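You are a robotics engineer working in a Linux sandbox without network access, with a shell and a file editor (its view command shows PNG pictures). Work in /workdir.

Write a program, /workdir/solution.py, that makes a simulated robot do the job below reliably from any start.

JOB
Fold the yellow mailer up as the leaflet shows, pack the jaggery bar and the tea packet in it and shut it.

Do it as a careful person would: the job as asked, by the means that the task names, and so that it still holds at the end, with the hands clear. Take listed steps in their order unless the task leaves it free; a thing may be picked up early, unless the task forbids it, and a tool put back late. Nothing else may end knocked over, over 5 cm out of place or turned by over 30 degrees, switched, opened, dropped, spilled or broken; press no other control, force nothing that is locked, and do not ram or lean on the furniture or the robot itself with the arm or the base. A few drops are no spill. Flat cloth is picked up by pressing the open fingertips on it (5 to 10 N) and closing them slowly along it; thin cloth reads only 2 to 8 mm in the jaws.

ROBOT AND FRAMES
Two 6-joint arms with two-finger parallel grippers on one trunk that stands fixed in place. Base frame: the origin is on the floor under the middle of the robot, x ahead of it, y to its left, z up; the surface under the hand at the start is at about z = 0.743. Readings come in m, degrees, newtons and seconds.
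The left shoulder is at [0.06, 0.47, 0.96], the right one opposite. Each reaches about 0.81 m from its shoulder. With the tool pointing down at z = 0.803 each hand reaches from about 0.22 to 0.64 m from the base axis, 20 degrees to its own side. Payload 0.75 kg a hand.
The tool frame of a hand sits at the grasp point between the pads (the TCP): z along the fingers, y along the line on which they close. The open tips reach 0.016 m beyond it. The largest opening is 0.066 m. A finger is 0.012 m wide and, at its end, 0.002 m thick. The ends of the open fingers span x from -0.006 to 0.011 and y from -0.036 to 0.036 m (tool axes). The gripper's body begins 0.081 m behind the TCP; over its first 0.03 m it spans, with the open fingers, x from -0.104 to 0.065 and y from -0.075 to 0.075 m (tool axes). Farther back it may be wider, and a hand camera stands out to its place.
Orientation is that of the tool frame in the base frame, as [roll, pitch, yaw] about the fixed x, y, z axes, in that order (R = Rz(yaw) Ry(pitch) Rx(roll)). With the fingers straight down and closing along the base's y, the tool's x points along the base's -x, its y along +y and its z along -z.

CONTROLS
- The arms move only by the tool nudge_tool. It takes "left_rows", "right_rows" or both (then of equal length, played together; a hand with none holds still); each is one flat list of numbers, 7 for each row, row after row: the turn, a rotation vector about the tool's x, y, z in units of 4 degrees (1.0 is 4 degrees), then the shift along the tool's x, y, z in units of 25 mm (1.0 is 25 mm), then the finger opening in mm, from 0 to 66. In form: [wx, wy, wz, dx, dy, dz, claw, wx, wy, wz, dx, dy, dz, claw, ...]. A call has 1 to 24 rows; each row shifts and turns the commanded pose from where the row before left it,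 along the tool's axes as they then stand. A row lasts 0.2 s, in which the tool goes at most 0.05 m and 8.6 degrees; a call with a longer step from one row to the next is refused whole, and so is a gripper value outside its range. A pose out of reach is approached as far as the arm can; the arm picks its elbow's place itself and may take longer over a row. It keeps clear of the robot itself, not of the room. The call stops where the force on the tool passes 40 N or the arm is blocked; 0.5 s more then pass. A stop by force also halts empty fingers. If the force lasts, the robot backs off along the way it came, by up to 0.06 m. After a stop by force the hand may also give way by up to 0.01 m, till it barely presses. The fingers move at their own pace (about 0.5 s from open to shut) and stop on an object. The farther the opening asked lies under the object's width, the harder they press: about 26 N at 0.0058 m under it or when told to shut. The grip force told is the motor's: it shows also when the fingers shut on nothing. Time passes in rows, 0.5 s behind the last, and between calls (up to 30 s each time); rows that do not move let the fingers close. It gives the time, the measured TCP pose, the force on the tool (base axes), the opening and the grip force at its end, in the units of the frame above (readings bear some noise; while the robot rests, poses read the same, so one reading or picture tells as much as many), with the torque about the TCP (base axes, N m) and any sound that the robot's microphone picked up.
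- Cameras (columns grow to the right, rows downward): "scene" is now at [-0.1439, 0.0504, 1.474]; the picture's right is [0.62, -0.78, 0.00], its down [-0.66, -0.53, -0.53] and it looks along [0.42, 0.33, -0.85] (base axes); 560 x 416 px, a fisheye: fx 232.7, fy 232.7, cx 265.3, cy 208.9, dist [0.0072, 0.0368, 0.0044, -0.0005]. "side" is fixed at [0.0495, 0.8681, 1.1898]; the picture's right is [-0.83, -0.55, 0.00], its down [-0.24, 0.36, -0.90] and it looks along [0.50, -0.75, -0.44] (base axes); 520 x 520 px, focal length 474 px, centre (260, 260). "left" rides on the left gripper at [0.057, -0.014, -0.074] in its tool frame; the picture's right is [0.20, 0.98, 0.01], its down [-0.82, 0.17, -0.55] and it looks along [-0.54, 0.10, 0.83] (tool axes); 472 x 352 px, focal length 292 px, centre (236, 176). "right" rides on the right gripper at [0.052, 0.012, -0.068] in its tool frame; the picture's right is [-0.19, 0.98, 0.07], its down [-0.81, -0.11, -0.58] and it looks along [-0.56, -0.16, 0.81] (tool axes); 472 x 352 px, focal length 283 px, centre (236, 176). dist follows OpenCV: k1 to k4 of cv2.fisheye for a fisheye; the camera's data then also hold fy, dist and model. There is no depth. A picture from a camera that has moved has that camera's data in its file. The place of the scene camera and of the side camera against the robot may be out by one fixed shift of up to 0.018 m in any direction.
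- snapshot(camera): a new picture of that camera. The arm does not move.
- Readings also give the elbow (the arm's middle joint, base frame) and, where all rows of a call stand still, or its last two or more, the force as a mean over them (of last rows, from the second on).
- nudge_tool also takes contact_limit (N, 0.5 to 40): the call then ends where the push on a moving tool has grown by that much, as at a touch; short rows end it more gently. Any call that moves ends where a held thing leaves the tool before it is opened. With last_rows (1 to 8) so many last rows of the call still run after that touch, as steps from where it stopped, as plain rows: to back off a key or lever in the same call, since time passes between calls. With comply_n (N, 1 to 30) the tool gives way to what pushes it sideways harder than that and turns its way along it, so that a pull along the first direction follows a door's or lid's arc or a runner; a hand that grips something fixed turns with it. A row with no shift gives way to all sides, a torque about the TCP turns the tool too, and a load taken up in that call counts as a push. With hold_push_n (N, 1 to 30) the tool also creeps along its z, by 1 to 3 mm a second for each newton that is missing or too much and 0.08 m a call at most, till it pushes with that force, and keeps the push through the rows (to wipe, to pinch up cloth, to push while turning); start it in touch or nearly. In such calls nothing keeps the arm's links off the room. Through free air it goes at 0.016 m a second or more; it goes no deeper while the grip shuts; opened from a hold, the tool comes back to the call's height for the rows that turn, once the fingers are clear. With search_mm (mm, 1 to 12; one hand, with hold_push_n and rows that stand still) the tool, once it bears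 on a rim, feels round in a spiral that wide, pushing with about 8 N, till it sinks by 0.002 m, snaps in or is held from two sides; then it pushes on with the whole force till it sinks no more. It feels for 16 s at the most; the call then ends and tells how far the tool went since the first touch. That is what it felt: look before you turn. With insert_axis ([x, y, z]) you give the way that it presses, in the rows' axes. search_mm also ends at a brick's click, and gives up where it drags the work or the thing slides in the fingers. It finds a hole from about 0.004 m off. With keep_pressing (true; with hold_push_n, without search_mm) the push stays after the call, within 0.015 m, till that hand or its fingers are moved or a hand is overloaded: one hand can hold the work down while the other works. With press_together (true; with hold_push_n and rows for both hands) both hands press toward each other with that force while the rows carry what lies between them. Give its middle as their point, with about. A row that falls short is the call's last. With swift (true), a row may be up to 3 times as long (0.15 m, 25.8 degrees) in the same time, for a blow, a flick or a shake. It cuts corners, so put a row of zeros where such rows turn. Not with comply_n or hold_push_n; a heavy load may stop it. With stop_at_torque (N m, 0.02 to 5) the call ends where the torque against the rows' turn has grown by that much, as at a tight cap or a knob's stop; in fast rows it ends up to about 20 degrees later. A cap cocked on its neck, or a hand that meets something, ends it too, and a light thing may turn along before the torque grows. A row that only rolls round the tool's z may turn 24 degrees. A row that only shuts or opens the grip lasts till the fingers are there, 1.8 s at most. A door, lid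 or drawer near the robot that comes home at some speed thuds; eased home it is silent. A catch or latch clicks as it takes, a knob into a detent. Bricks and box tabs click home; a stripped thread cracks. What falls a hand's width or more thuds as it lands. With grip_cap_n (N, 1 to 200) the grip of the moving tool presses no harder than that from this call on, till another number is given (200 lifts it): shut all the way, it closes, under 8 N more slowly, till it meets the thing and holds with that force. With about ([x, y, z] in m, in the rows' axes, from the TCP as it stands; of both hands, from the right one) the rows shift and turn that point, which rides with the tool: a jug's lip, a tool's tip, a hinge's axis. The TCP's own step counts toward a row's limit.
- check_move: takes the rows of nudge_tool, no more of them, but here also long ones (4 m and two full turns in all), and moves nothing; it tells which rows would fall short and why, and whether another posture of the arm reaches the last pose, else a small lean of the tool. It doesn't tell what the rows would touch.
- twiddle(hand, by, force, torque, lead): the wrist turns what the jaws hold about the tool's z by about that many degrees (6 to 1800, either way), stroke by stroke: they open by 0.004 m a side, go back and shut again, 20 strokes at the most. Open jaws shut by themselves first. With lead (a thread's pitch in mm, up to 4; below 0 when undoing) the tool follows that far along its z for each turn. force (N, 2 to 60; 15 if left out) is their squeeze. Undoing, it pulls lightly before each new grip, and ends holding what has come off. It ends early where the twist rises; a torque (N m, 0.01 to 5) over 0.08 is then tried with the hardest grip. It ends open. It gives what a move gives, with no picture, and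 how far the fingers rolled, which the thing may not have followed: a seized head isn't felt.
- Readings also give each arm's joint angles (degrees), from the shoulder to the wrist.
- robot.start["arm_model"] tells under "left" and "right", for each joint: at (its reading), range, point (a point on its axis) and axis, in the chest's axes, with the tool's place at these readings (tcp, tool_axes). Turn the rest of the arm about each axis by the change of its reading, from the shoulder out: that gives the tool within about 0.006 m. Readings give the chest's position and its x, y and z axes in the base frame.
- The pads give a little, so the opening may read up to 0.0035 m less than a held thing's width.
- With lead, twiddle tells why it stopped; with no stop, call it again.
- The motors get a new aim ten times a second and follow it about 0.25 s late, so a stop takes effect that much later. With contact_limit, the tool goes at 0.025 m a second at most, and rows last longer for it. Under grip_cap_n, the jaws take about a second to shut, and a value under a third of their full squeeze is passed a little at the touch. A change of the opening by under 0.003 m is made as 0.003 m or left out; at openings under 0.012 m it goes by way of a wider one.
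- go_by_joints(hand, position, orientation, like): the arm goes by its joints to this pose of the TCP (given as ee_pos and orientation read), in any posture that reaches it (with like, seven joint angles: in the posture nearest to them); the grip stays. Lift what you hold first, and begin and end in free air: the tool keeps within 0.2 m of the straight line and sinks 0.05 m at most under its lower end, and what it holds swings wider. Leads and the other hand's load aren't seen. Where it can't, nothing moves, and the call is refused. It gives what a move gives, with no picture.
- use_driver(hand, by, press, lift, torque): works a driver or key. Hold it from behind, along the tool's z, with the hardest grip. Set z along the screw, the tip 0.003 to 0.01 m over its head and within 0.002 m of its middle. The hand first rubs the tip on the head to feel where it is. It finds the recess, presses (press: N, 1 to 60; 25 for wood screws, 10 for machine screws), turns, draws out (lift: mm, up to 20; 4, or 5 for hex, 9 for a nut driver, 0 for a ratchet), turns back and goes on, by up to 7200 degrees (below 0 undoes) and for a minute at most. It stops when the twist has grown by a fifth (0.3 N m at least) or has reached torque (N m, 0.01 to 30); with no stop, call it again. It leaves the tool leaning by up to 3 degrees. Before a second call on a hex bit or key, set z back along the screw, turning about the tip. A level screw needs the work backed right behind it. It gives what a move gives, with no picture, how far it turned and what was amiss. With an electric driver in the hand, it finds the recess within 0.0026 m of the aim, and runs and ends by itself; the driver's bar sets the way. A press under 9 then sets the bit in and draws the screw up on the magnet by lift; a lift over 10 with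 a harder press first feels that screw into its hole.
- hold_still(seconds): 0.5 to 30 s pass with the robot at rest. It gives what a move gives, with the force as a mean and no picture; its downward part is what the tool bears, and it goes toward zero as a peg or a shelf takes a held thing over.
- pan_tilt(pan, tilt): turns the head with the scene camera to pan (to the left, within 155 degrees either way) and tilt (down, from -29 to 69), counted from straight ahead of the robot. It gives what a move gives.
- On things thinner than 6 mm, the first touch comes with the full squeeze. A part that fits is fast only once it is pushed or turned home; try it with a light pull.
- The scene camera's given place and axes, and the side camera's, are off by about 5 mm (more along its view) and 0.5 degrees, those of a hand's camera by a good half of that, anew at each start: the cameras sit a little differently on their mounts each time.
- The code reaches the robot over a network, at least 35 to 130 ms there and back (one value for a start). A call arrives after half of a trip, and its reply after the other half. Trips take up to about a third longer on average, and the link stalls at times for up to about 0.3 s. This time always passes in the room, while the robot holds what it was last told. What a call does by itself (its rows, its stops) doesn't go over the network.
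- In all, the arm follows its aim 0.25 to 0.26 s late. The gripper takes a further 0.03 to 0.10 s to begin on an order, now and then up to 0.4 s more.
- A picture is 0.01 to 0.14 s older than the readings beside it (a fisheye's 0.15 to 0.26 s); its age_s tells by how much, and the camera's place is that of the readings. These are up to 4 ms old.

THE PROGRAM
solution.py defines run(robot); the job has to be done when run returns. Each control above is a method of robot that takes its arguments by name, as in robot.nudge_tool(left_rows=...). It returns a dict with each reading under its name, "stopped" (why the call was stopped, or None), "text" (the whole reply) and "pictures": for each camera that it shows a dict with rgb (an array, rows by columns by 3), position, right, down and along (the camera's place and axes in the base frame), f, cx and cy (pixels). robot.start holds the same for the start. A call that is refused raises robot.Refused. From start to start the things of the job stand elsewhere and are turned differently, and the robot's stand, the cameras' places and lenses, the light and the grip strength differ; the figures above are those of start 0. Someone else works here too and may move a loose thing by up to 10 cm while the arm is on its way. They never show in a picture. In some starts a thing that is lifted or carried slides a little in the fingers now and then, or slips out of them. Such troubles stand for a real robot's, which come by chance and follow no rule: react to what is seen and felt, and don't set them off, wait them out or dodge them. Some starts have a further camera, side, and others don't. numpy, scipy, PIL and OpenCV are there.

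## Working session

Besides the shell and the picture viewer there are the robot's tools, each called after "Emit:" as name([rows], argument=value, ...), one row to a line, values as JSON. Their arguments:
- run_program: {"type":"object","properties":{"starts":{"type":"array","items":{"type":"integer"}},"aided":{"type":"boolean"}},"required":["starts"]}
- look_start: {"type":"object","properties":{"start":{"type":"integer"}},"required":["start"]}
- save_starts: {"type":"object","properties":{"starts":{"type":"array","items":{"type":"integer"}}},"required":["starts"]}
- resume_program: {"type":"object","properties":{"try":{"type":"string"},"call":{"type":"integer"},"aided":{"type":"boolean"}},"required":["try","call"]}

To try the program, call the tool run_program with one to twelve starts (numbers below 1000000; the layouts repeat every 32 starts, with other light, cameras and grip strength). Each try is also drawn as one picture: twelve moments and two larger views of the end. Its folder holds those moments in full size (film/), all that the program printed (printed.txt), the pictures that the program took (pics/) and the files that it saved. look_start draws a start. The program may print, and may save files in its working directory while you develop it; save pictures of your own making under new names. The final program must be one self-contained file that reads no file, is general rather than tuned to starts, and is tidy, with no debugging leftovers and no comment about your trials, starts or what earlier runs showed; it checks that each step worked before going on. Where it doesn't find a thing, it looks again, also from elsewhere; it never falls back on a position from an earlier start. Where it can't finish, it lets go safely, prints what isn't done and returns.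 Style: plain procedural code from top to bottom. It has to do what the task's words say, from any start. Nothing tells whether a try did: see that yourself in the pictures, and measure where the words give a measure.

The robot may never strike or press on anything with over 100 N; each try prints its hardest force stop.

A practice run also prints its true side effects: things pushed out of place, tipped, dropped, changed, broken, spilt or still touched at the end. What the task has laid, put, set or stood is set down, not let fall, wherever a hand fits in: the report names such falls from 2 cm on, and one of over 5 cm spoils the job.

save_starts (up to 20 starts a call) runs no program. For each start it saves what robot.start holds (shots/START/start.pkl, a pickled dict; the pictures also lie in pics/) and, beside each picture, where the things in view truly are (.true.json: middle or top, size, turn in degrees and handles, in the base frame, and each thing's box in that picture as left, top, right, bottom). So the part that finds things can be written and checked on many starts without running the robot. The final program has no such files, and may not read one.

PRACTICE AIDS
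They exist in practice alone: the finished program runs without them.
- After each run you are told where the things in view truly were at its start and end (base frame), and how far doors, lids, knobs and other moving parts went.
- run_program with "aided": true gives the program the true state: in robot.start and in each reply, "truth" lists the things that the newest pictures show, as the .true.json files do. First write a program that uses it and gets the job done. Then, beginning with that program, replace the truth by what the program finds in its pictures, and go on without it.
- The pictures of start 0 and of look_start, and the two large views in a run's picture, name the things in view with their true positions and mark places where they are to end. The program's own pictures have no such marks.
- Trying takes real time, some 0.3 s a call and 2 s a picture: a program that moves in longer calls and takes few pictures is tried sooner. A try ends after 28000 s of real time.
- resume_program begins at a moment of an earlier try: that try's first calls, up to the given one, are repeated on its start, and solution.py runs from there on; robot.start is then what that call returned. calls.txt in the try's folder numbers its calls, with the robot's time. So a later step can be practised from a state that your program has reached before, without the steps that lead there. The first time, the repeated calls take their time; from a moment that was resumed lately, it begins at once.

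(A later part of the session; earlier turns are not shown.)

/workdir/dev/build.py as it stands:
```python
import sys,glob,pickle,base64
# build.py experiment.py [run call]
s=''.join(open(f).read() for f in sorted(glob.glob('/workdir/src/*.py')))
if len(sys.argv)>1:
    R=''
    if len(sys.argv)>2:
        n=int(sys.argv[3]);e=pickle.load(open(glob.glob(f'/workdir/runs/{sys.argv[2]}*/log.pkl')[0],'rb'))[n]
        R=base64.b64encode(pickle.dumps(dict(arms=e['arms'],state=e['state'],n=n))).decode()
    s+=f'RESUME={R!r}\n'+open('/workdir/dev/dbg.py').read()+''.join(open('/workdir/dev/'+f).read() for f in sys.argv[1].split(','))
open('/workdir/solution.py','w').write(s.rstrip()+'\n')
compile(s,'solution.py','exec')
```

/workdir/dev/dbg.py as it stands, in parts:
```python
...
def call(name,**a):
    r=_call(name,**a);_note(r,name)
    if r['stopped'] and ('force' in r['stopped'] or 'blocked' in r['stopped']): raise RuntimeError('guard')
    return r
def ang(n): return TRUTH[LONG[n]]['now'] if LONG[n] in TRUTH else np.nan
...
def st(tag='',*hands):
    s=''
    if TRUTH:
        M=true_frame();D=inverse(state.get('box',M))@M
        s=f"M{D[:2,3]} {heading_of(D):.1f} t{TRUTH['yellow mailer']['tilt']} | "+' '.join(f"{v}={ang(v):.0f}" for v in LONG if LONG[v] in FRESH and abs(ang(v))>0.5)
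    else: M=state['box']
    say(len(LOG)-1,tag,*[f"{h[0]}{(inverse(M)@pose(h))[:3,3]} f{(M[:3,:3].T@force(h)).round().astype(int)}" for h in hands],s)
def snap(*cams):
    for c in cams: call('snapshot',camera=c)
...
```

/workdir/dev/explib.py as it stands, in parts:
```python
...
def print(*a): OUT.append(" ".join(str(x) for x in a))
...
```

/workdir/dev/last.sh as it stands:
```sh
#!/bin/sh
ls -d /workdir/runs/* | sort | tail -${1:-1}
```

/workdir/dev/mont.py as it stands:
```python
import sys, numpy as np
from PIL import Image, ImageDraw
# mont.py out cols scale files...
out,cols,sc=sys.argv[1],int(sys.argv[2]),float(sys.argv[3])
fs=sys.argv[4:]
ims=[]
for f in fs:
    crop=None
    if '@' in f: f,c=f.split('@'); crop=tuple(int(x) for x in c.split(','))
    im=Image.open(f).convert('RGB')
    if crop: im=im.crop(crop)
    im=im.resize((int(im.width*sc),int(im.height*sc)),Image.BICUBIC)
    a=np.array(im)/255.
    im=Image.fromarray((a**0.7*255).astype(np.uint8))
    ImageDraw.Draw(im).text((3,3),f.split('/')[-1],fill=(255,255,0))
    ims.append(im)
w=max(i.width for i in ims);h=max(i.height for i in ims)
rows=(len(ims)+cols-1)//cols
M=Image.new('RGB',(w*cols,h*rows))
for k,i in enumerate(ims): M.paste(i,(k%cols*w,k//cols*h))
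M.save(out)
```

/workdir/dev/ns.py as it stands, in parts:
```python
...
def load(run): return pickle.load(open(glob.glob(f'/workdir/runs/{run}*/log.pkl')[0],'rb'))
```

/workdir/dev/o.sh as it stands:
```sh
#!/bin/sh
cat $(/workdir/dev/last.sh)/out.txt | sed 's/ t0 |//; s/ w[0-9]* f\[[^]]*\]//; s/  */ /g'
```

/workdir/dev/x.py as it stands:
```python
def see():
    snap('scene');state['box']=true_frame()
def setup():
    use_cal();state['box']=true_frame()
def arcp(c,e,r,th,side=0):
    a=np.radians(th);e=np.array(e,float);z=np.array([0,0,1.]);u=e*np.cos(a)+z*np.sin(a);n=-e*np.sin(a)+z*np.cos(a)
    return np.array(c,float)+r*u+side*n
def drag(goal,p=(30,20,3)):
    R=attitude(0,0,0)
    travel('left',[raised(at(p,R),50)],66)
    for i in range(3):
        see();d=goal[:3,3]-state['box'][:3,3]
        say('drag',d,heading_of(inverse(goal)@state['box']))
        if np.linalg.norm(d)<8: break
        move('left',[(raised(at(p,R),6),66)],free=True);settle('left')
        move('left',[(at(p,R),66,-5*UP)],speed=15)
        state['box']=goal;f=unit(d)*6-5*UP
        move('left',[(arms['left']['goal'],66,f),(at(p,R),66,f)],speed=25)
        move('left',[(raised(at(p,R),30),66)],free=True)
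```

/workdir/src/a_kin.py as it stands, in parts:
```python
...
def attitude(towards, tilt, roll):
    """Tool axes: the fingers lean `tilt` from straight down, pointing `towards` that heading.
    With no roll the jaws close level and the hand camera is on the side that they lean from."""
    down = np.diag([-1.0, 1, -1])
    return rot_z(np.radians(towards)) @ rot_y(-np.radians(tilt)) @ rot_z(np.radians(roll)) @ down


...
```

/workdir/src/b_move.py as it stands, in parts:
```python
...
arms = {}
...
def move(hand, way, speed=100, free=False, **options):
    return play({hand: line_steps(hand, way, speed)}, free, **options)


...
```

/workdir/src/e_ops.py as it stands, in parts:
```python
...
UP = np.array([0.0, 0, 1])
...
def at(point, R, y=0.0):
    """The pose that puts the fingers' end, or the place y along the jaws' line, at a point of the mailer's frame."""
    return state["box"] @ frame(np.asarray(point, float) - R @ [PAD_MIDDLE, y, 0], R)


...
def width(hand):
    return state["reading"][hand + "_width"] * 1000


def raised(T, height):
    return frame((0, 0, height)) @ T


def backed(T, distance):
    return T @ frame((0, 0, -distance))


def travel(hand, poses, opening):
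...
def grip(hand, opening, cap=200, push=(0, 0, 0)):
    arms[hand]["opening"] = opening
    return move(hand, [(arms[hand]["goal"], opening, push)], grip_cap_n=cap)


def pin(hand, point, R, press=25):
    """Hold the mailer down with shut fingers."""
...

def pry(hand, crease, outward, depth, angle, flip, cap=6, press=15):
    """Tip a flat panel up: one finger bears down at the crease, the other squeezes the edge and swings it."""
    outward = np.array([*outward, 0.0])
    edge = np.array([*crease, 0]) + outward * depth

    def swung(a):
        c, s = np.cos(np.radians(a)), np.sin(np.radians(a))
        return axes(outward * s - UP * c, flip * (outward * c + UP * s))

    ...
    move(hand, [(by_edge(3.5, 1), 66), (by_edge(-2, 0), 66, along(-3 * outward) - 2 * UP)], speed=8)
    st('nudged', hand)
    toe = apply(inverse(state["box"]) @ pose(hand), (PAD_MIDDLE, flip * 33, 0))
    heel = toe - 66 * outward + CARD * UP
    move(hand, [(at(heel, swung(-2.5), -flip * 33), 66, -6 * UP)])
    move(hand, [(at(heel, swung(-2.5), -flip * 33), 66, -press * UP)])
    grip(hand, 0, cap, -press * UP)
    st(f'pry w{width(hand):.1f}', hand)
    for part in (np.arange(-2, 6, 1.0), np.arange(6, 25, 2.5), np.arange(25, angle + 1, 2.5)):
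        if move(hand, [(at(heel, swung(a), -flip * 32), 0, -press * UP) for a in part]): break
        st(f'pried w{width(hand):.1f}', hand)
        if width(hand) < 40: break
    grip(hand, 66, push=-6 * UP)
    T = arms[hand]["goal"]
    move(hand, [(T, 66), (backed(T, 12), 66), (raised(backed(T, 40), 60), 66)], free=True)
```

```bash
cd /workdir && dev/o.sh
```

```text
24 nudged l[ 3.1 195.8 3.2] f[-6 5 6] M[-0.1 0. ] -0.1 
27 pry w64.8 l[ 2.5 195.3 0.3] f[-2 -1 20] M[-0.1 0.5] -0.3 
28 pried w64.5 l[ 2.3 194.8 4.7] f[-4 2 18] M[-0.1 0.5] -0.3 Li=8
29 pried w63.6 l[ 3.2 192.1 14.8] f[-10 5 23] M[-0.1 0.3] -0.1 Lt=4 Li=23
30 pried w62.7 l[ 2.4 187.4 22.1] f[-11 7 28] M[-0.3 0. ] -0.5 Lt=1 Li=42
33 Li M[0. 0.] 0.0 Li=16
40 nudged l[-91.2 37.2 3. ] f[-5 4 5] M[ 3.1 -0.1] 0.1 Li=16
43 pry w65.1 l[-91.3 37.4 0.3] f[ 0 1 14] M[ 4.1 -0.2] 0.1 Li=16
44 pried w64.8 l[-91.1 37.5 4.5] f[-5 3 19] M[ 4.1 -0.2] 0.1 F=7 Li=16
45 pried w63.9 l[-88.3 37.5 14.5] f[-10 6 23] M[ 4.1 -0.2] 0.1 F=25 Li=16
46 pried w19.2 l[-66.7 37.4 10.6] f[-4 3 5] M[-1.9 0.4] 0.7 F=10 Li=16
50 F M[0. 0.] 0.0 t15 | F=10 B=2 Li=16
57 nudged l[ 6.8 70.3 7.3] f[ 8 -3 1] M[78.3 33. ] 1.1 F=9 Li=16
60 pry w0.9 l[16.8 72.3 3.2] f[ 3 -2 3] M[67.3 33.3] 2.9 F=9 Li=16
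61 pried w0.3 l[15.6 72.4 2.6] f[ 7 -3 3] M[65.9 34.4] 3.1 F=9 Li=16
65 B M[0. 0.] 0.0 F=9 Li=16
1);see();st('Ri')
 ~~~^^^^^^^^^^^^^^^^^^^^^^^^^^^^^^^^^^^^^^
 File "solution.py", line 463, in pry
 travel(hand, [by_edge(3.5, 90)], 66)
 ~~~~~~^^^^^^^^^^^^^^^^^^^^^^^^^^^^^^
 File "solution.py", line 426, in travel
 raise Trouble("a pose is out of the %s arm's reach" % hand)
<run_path>.Trouble: a pose is out of the right arm's reach
```

```bash
cd /workdir && grep -h 'push\|up80\|up40' runs/018_start1/out.txt | cut -c1-62; grep -h push runs/019_start1/out.txt | cut -c1-62; grep -h 'push' runs/020_start1/out.txt | cut -c1-60 | head -1; python3 - <<'EOF'
import pickle
L=pickle.load(open('/workdir/runs/022_start1/log.pkl','rb'))
for i in (27,28,29,30,43,44,45,46): print(i,L[i]['left_finger_force'],L[i]['left_torque'])
L=pickle.load(open('/workdir/runs/019_start1/log.pkl','rb'))
for i in (27,40,53): print(i,L[i].get('left_mean force'),L[i]['left_ft_force'],L[i]['left_torque'])
EOF
python3 dev/mont.py /tmp/m.png 3 1 runs/022_start1/film/0[5-7]*
```

```text
77 up40 [  2.3 210.5  44.3] w61 f[ 0.  5. -2.] M[-3.  -4.9] -0
78 up80 [ -3.3 179.2  61.7] w60 f[-4.  5.  1.] M[-3.  -4.9] -0
82 push90 [ -0.8 164.3  46.8] w50 f[-3.  3.  1.] M[-0.  2.] -0
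86 push130 [  0.8 135.6  38.4] w50 f[-2.  5.  2.] M[-0.   0.1]
90 push160 [ -0.9 119.8  20.5] w50 f[-3.  3.  3.] M[-0.   0.1]
22 push90 [87.6 92.4 39.8] w50 f[-5.  6.  1.] M[ 0.2 -0. ] -0.
26 push90 [87.2 93.  40.4] w50 f[-5.  7.  2.] M[0.2 0.2] -0.0 
31 push90 [86.3 93.2 40. ] w50 f[-4.  7.  1.] M[1.  0.1] -0.0 
35 push135 [86.7 66.3 31.8] w50 f[-5.  6.  2.] M[1.  0.3] -0.1
39 push135 [88.1 65.4 30.8] w50 f[-5.  6.  1.] M[1.  0.3] -0.1
44 push165 [86.5 55.  15.4] w50 f[-3.  4.  2.] M[1.2 0.2] -0.1
48 push178 [85.9 55.   7.1] w50 f[ 2.  0. 20.] M[1.2 0.2] -0.1
52 push178 [84.9 54.5  7.3] w50 f[ 0.  0. 14.] M[1.3 0.4] -0.1
41 push130 l[-14.2  40.3  43.6] f[-3  3  1] M[ 5.8 -0.8] -1.
27 3.8 [-0.81, -0.13, -0.01]
28 3.8 [-0.68, -0.1, 0.0]
29 4.4 [-0.63, 0.03, 0.06]
30 6.4 [-0.47, 0.15, 0.08]
43 4.6 [-0.08, -0.58, -0.08]
44 4.1 [0.06, -0.76, 0.05]
45 5.9 [0.21, -0.73, 0.02]
46 0.0 [0.01, -0.13, 0.05]
27 [-4.47, 5.99, 0.91] [-4.8, 4.8, 0.0] [-0.07, -0.04, 0.0]
40 [-4.97, 6.2, 1.45] [-5.3, 5.1, 2.2] [-0.05, -0.05, 0.02]
53 [0.92, 1.19, 15.35] [1.9, 0.5, 15.5] [0.38, 0.1, -0.05]
```

```bash
cd /workdir && python3 - <<'EOF'
s=open('src/e_ops.py').read()
s=s.replace('cap=6, press=15','cap=10, press=17')
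a=s.index("    for part in (np.arange(-2")
s=s[:a]+'''    move(hand, [(at(heel, swung(a), -flip * 33), 0, -press * UP) for a in [*range(-2, 6), *np.linspace(6, angle, 12)]])
    st(f'pried w{width(hand):.1f}', hand)
    opening = 66 if width(hand) > depth - 8 else 0
    grip(hand, opening, push=-6 * UP)
    T = arms[hand]["goal"]
    move(hand, [(T, opening), (backed(T, 12), opening), (raised(backed(T, 20), 60), opening)], free=True)


'''
open('src/e_ops.py','w').write(s)
EOF
cat > dev/e3.py <<'EOF'
def main():
    see()
    pry('left',(59,107),(1,0),61,35,1);snap('side');see();st('B')
    pry('left',(-59,40),(-1,0),64.3,35,-1);snap('side');see();st('F')
    if ang('F')<7: return
    pin('right',(35,-65,3),attitude(70,45,0));st('pin','right')
    c=(-59,40,1.5);e=(-1,0,0)
    def A(p,al,w=64):
        R=attitude(0,al,-90);return (at(np.maximum(p,[-999,-999,3]),R,np.sign(-R[0,1])*w/2),w)
    for top,wait in((130,0),(130,10),(130,30),(130,90)):
        a=ang('F');p=arcp(c,e,64.3,a,-1.5)
        travel('left',[A(p+[-5,0,50],14)[0]],64)
        move('left',[A(p+[-4,0,-10],14)],free=True)
        move('left',[A(arcp(c,e,q,t,-1.5),14) for t,q in zip(np.linspace(a-8,top,14),np.maximum(np.linspace(60,20,14),48))],speed=50);st(f'push{top}','left')
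        for i in range(wait//10): call('hold_still',seconds=10)
        if wait: st('held','left')
        move('left',[A(arcp(c,e,54,t,-1.5),14) for t in(top-15,top-30,top-50,top-65)]+[A(arcp(c,e,54,top-65)+[0,0,45],14)]);st('off')
        if ang('F')<40: break
EOF
python3 dev/build.py cal1.py,x.py,e3.py 020 16
```

```text
(no output)
```

Emit:
resume_program(try="020_start1", call=16, aided=true)

```text
start 1: the program ran to its end; ended at 74 s after 31 calls; force stops 0; side effects: none; picture: runs/023_start1/film.png
truly, at the start (base frame, m): yellow mailer middle [0.332, -0.007, 0.744], turned -81.0 degrees; jaggery bar middle [0.347, -0.326, 0.756], turned -119.0 degrees; yellow mailer inside top [0.336, -0.007, 0.745], turned -81.0 degrees; tea packet middle [0.431, -0.342, 0.757], turned 80.0 degrees; yellow mailer back wall middle [0.423, 0.007, 0.744], turned to -0.0 degrees (shut 90.0, open 0.0); parcel tray middle [0.389, -0.334, 0.749], turned -100.0 degrees; yellow mailer left outer wall middle [0.313, 0.117, 0.744], turned to -0.0 degrees (shut 90.0, open 0.0); yellow mailer left back ear middle [0.404, 0.121, 0.744], turned to 0.0 degrees (shut 90.0, open 0.0); yellow mailer right inner wall middle [0.362, -0.202, 0.744], turned to 0.0 degrees (shut 90.0, open 0.0); yellow mailer front wall middle [0.242, -0.021, 0.744], turned to 0.0 degrees (shut 90.0, open 0.0); yellow mailer left wall top middle [0.308, 0.153, 0.744], turned to 0.0 degrees (shut 90.0, open 0.0); yellow mailer right wall top middle [0.357, -0.167, 0.744], turned to 0.0 degrees (shut 90.0, open 0.0); yellow mailer left front ear middle [0.226, 0.094, 0.744], turned to -0.0 degrees (shut 90.0, open 0.0); yellow mailer lid middle [0.512, 0.02, 0.744], turned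 to -0.0 degrees (shut 90.0, open 0.0); yellow mailer right back ear middle [0.439, -0.109, 0.744], turned to 0.0 degrees (shut 90.0, open 0.0); yellow mailer right outer wall middle [0.351, -0.132, 0.744], turned to -0.0 degrees (shut 90.0, open 0.0)
truly, at the end (base frame, m): yellow mailer middle [0.394, 0.166, 0.744], turned -88.0 degrees; jaggery bar middle [0.347, -0.326, 0.756], turned -119.0 degrees; yellow mailer inside top [0.398, 0.166, 0.745], turned -88.0 degrees; tea packet middle [0.431, -0.342, 0.757], turned 80.0 degrees; yellow mailer front wall middle [0.303, 0.163, 0.747], turned to 6.3 degrees (shut 90.0, open 0.0); yellow mailer left front ear middle [0.301, 0.279, 0.747], turned to 0.0 degrees (shut 90.0, open 0.0); yellow mailer left outer wall middle [0.39, 0.292, 0.744], turned to 0.2 degrees (shut 90.0, open 0.0); yellow mailer left wall top middle [0.389, 0.328, 0.744], turned to 0.5 degrees (shut 90.0, open 0.0); yellow mailer right front ear middle [0.308, 0.047, 0.747], turned to 0.0 degrees (shut 90.0, open 0.0); yellow mailer back wall middle [0.486, 0.169, 0.744], turned to -0.0 degrees (shut 90.0, open 0.0); yellow mailer left back ear middle [0.481, 0.285, 0.744], turned to 1.2 degrees (shut 90.0, open 0.0); yellow mailer left inner wall middle [0.388, 0.363, 0.745], turned to 0.4 degrees (shut 90.0, open 0.0); yellow mailer right outer wall middle [0.398, 0.04, 0.744], turned to 0.1 degrees (shut 90.0, open 0.0); yellow mailer right wall top middle [0.399, 0.004, 0.744], turned to 0.0 degrees (shut 90.0, open 0.0); yellow mailer right back ear middle [0.488, 0.053, 0.744], turned to 0.1 degrees (shut 90.0, open 0.0); yellow mailer right inner wall middle [0.401, -0.031, 0.744], turned to 0.0 degrees (shut 90.0, open 0.0)
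truly, parts that move: yellow mailer back wall turns from 90 (shut) to 0 (open) degrees: -0 at the start, -0.2 to -0 on the way, -0 at the end; yellow mailer left outer wall turns from 90 (shut) to 0 (open) degrees: -0 at the start, -0.5 to 0.7 on the way, 0.2 at the end; yellow mailer left back ear turns from 90 (shut) to 0 (open) degrees: 0 at the start, 0 to 1.7 on the way, 1.2 at the end; yellow mailer right inner wall turns from 90 (shut) to 0 (open) degrees: 0 at the start, 0 to 0 on the way, 0 at the end; yellow mailer front wall turns from 90 (shut) to 0 (open) degrees: 0 at the start, 0 to 6.3 on the way, 6.3 at the end; yellow mailer left wall top turns from 90 (shut) to 0 (open) degrees: 0 at the start, 0 to 0.5 on the way, 0.5 at the end; yellow mailer right wall top turns from 90 (shut) to 0 (open) degrees: 0 at the start, 0 to 0 on the way, 0 at the end; yellow mailer left front ear turns from 90 (shut) to 0 (open) degrees: -0 at the start, -0 to -0 on the way, 0 at the end
```

```bash
cd /workdir && dev/o.sh
```

```text
24 nudged l[ 88. 104. 4.4] f[ 7 -2 0] M[-3.4 -2.1] 1.2 
27 pry w62.1 l[ 89.2 104.3 0.9] f[ 7 -3 7] M[-4.4 -2.2] 1.9 
28 pried w11.1 l[ 67.6 107.8 7.2] f[ 3 -2 -4] M[-2.2 -0.9] 0.2 Lbe=2
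32 B M[0. 0.] 0.0 Lo=1 Lbe=1
39 nudged l[-91.3 35.9 3.1] f[-5 4 4] M[ 4.2 -0.3] -0.2 Lo=1 Lbe=1
42 pry w64.8 l[-91.2 35.5 0.2] f[-1 0 17] M[ 4.2 -0.3] -0.2 Lo=1 Lbe=1
43 pried w40.8 l[-78.8 34.4 13.3] f[-1 2 14] M[ 4. -0.3] 0.1 F=6 Lbe=1
47 F M[0. 0.] -0.0 F=6 Lbe=1
```

```bash
cd /workdir && ls . src dev && cat src/a_kin.py src/b_move.py
```

```text
.:
dev
pics
runs
shots
solution.py
src
start0

dev:
build.py
cal.pkl
cal1.py
cal2.py
cal3.py
cal4.py
calib.pkl
dbg.py
e1.py
e2.py
e3.py
explib.py
fing.py
flat.py
flat2.py
geo.py
kin.py
last.sh
lay.py
m.png
m.py
m2.png
m3.png
mont.py
ns.py
o.sh
ov.py
rect.py
s2.py
s3.py
s4.py
servo.py
shape.py
top.py
util.py
x.py

src:
a_kin.py
b_move.py
c_model.py
e_ops.py
import numpy as np
import cv2
from scipy.ndimage import map_coordinates
from scipy.optimize import least_squares
from scipy.spatial.transform import Rotation

# Lengths are in millimetres. The work frame is the base frame lifted so that the table top is z = 0.
# A hand's pose is that of the point between the ends of its fingers.

HANDS = ("left", "right")
SIDE = {"left": 1, "right": -1}
OTHER = {"left": "right", "right": "left"}
UPPER_ARM = np.array([59.55, 0.0, 300.0])
FOREARM = 300.0
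TCP_TO_TIP = 16.0
WRIST_TO_TIP = 199.7 + TCP_TO_TIP
JOINT_RANGE = np.radians([[-175, 175], [-104, 70], [2, 178], [-175, 175], [-105, 126], [-175, 175]])
LINK_TO_TOOL = np.array([[0.0, 0, 1], [0, 1, 0], [-1, 0, 0]])


class Trouble(Exception):
    """A step of the job could not be done."""


# ---------------------------------------------------------------- geometry

def rot_x(a):
    c, s = np.cos(a), np.sin(a)
    return np.array([[1, 0, 0], [0, c, -s], [0, s, c]])


def rot_y(a):
    c, s = np.cos(a), np.sin(a)
    return np.array([[c, 0, s], [0, 1, 0], [-s, 0, c]])


def rot_z(a):
    c, s = np.cos(a), np.sin(a)
    return np.array([[c, -s, 0], [s, c, 0], [0, 0, 1]])


def unit(v):
    v = np.asarray(v, float)
    return v / (np.linalg.norm(v, axis=-1, keepdims=True) + 1e-12)


def frame(p=(0, 0, 0), R=None):
    T = np.eye(4)
    T[:3, 3] = p
    if R is not None:
        T[:3, :3] = R
    return T


def inverse(T):
    return frame(-T[:3, :3].T @ T[:3, 3], T[:3, :3].T)


def apply(T, points):
    return np.asarray(points, float) @ T[:3, :3].T + T[:3, 3]


def turn(rotvec):
    return cv2.Rodrigues(np.asarray(rotvec, float))[0]


def turn_of(R):
    return Rotation.from_matrix(R).as_rotvec()


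def small_move(x):
    """The frame of a shift (mm) and a rotation vector (degrees)."""
    return frame(x[:3], turn(np.radians(x[3:6])))


def flat_frame(x, y, heading):
    return frame((x, y, 0), rot_z(np.radians(heading)))


def heading_of(T):
    return np.degrees(np.arctan2(T[1, 0], T[0, 0]))


def blend(A, B, t):
    R = A[:3, :3] @ turn(turn_of(A[:3, :3].T @ B[:3, :3]) * t)
    return frame(A[:3, 3] * (1 - t) + B[:3, 3] * t, R)


def attitude(towards, tilt, roll):
    """Tool axes: the fingers lean `tilt` from straight down, pointing `towards` that heading.
    With no roll the jaws close level and the hand camera is on the side that they lean from."""
    down = np.diag([-1.0, 1, -1])
    return rot_z(np.radians(towards)) @ rot_y(-np.radians(tilt)) @ rot_z(np.radians(roll)) @ down


# ---------------------------------------------------------------- arm model

def shoulder(hand):
    return np.array([60.2, SIDE[hand] * 470 - 0.1, 960.0])


def chain(hand, q):
    """The tip's pose in the base frame, with each joint's axis and a point on it."""
    s = -SIDE[hand]
    R1 = rot_z(s * q[0])
    R2 = R1 @ rot_y(q[1])
    R3 = R2 @ rot_y(q[2] - np.pi / 2)
    R4 = R3 @ rot_x(s * q[3])
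    R5 = R4 @ rot_y(q[4])
    root = shoulder(hand)
    elbow = root + R2 @ UPPER_ARM
    wrist = elbow + R3[:, 0] * FOREARM
    tip = frame(wrist + R5[:, 0] * WRIST_TO_TIP, R5 @ rot_x(s * q[5]) @ LINK_TO_TOOL)
    axes = np.array([[0, 0, s], R1[:, 1], R1[:, 1], s * R3[:, 0], R4[:, 1], s * R5[:, 0]])
    return tip, axes, np.array([root, root, elbow, wrist, wrist, wrist])


def solve_arm(hand, T, near=None):
    """Joint angles for a tip pose in the base frame, or None where it is too far."""
    s = -SIDE[hand]
    w = T[:3, 3] - T[:3, 2] * WRIST_TO_TIP - shoulder(hand)
    a, b, d = np.linalg.norm(UPPER_ARM), FOREARM, np.linalg.norm(w)
    if d >= a + b:
        return None
    waist, r = np.arctan2(w[1], w[0]), np.hypot(w[0], w[1])
    lift = (np.arctan2(r, w[2]) - np.arccos((a * a + d * d - b * b) / (2 * a * d))
            - np.arctan2(UPPER_ARM[0], UPPER_ARM[2]))
    pitch = np.arctan2(-w[2], r) + np.arccos((b * b + d * d - a * a) / (2 * b * d))
    M = (rot_z(waist) @ rot_y(pitch)).T @ T[:3, :3] @ LINK_TO_TOOL.T
    options = [np.array([s * waist, lift, pitch - lift + np.pi / 2, s * np.arctan2(f * M[1, 0], -f * M[2, 0]),
                         f * np.arccos(np.clip(M[0, 0], -1, 1)), s * np.arctan2(f * M[0, 1], f * M[0, 2])])
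               for f in (1, -1)]
    return options[0] if near is None else min(options, key=lambda q: np.abs(q - near).sum())


def joint_margin(q):
    if q is None:
        return -90.0
    return np.degrees(min((q - JOINT_RANGE[:, 0]).min(), (JOINT_RANGE[:, 1] - q).min()))


# ---------------------------------------------------------------- moving

STICTION = np.radians([0.13, 1.05, 0.38, 0.15, 0.2, 0.15])
SAG = np.radians([0, 2.9, 0.9, 6.0, 3.3, 0]) / 1000
STIFFNESS = np.array([150.0, 265, 227, 78, 37, 10]) * 1000

state = {}
arms = {}


def begin(robot):
    state.clear()
    state.update(robot=robot, reading=robot.start)
    for hand in HANDS:
        arms[hand] = dict(base=frame((0, 0, -741)), offsets=np.zeros(6), mount=np.eye(4), lead=np.zeros(6),
                          opening=min(66.0, robot.start[hand + "_width"] * 1000), push=np.zeros(3))
        forget_aim(hand)


def call(name, **arguments):
    reply = getattr(state["robot"], name)(**arguments)
    if "left_ee_pos" in reply:
        state["reading"] = reply
    return reply


def read_pose(hand):
    r = state["reading"]
    R = Rotation.from_euler("xyz", r[hand + "_orientation"], degrees=True).as_matrix()
    return frame(np.array(r[hand + "_ee_pos"]) * 1000 + R[:, 2] * TCP_TO_TIP, R)


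def read_joints(hand):
    coarse = np.radians(np.delete(state["reading"][hand + "_joint angles"], 2))
    fine = solve_arm(hand, read_pose(hand), coarse)
    return coarse if fine is None or np.abs(fine - coarse).max() > np.radians(0.5) else fine


def pose_at(hand, q):
    return arms[hand]["base"] @ chain(hand, q + arms[hand]["offsets"])[0]


def joints_for(hand, T, near=None):
    q = solve_arm(hand, inverse(arms[hand]["base"]) @ T, near)
    return None if q is None else q - arms[hand]["offsets"]


def pose(hand):
    return pose_at(hand, read_joints(hand))


def force(hand):
    r = state["reading"]
    return np.array(r.get(hand + "_mean force", r[hand + "_ft_force"]))


def droop(hand, q):
    tip, axes, points = chain(hand, q)
    weight_at = tip[:3, 3] - tip[:3, 2] * 126
    return SAG * np.einsum("ij,ij->i", np.cross(weight_at - points, [0, 0, -1]), axes)


def forget_aim(hand):
    arm, q = arms[hand], read_joints(hand)
    arm.update(q=q, goal=pose_at(hand, q), aim=chain(hand, q - droop(hand, q))[0], lead=np.zeros(6),
               push=np.zeros(3))


def rows_for(hand, steps):
    """Rows that lead through (joints, opening, push) steps, aiming ahead by what friction and load hold back."""
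    arm, rows = arms[hand], []
    before = arm["q"] if arm["push"].any() else read_joints(hand)
    for q, opening, push in steps:
        moving = np.abs(q - before) > np.radians(0.06)
        arm["lead"] = np.where(moving, np.sign(q - before) * STICTION, arm["lead"])
        before = np.where(moving, q, before)
        tip, axes, points = chain(hand, q)
        strain = np.cross(axes, tip[:3, 3] - points) @ push / STIFFNESS
        aim = chain(hand, q + arm["lead"] - droop(hand, q) + strain)[0]
        step = inverse(arm["aim"]) @ aim
        excess = max(np.linalg.norm(step[:3, 3]) / 46, np.degrees(np.linalg.norm(turn_of(step[:3, :3]))) / 8.4, 1)
        step = blend(np.eye(4), step, 1 / excess)
        arm.update(aim=arm["aim"] @ step, q=q, opening=opening, push=np.asarray(push, float))
        step = frame((0, 0, TCP_TO_TIP)) @ step @ frame((0, 0, -TCP_TO_TIP))
        rows += [*np.degrees(turn_of(step[:3, :3])) / 4, *step[:3, 3] / 25, np.clip(opening, 0, 66)]
    arm["goal"] = pose_at(hand, arm["q"])
    return [float(v) for v in rows]


def learn_aim(hand, gain):
    """What a free move fell short by is taken as an error in where the command was believed to be."""
    arm = arms[hand]
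    miss = inverse(chain(hand, arm["q"])[0]) @ read_pose(hand)
    if np.linalg.norm(miss[:3, 3]) < 25:
        arm["aim"] = arm["aim"] @ blend(np.eye(4), miss, gain)


def play(tracks, free=False, **options):
    """Run the hands' steps together. Returns why the robot stopped, or None."""
    count = max(len(steps) for steps in tracks.values())
    tracks = {hand: steps + steps[-1:] * (count - len(steps)) for hand, steps in tracks.items()}
    for first in range(0, count, 24):
        rows = {hand + "_rows": rows_for(hand, steps[first:first + 24]) for hand, steps in tracks.items()}
        reply = call("nudge_tool", **rows, **options)
        if reply["stopped"]:
            for hand in HANDS:
                forget_aim(hand)
            return reply["stopped"]
    if free:
        for hand in tracks:
            learn_aim(hand, 0.5)
    return None


def line_steps(hand, way, speed):
    """Steps along straight lines through waypoints (pose, opening[, push])."""
    arm = arms[hand]
    T, q, opening, push = arm["goal"], arm["q"], arm["opening"], arm["push"]
    steps = []
    for point in way:
        goal, new_opening = point[:2]
        new_push = np.asarray(point[2], float) if len(point) > 2 else np.zeros(3)
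        angle = np.degrees(np.linalg.norm(turn_of(T[:3, :3].T @ goal[:3, :3])))
        count = int(max(np.linalg.norm(goal[:3, 3] - T[:3, 3]) / (speed * 0.2), angle / 5)) + 1
        for i in range(1, count + 1):
            t = i / count
            q = joints_for(hand, blend(T, goal, t), q)
            if joint_margin(q) < 0:
                raise Trouble("a pose is out of the %s arm's reach" % hand)
            steps.append((q, opening + (new_opening - opening) * t, push + (new_push - push) * t))
        T, opening, push = goal, new_opening, new_push
    return steps


def joint_steps(hand, postures, opening):
    q, steps = arms[hand]["q"], []
    for goal in postures:
        marks = [chain(hand, q + (goal - q) * t)[0] for t in np.linspace(0, 1, 9)]
        moves = [inverse(A) @ B for A, B in zip(marks, marks[1:])]
        count = int(8 * max(max(np.linalg.norm(M[:3, 3]) / 30, np.degrees(np.linalg.norm(turn_of(M[:3, :3]))) / 6.5)
                            for M in moves)) + 1
        count = max(count, int(np.degrees(np.abs(goal - q).max()) / 9) + 1)
        steps += [(q + (goal - q) * i / count, opening, np.zeros(3)) for i in range(1, count + 1)]
        q = goal
    return steps


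def move(hand, way, speed=100, free=False, **options):
    return play({hand: line_steps(hand, way, speed)}, free, **options)


def settle(hand, within=0.8):
    """Repeat the aim in free air till the tip is there."""
    arm = arms[hand]
    for _ in range(4):
        if np.linalg.norm(pose(hand)[:3, 3] - arm["goal"][:3, 3]) < within:
            break
        play({hand: [(arm["q"], arm["opening"], np.zeros(3))]}, free=True)
```

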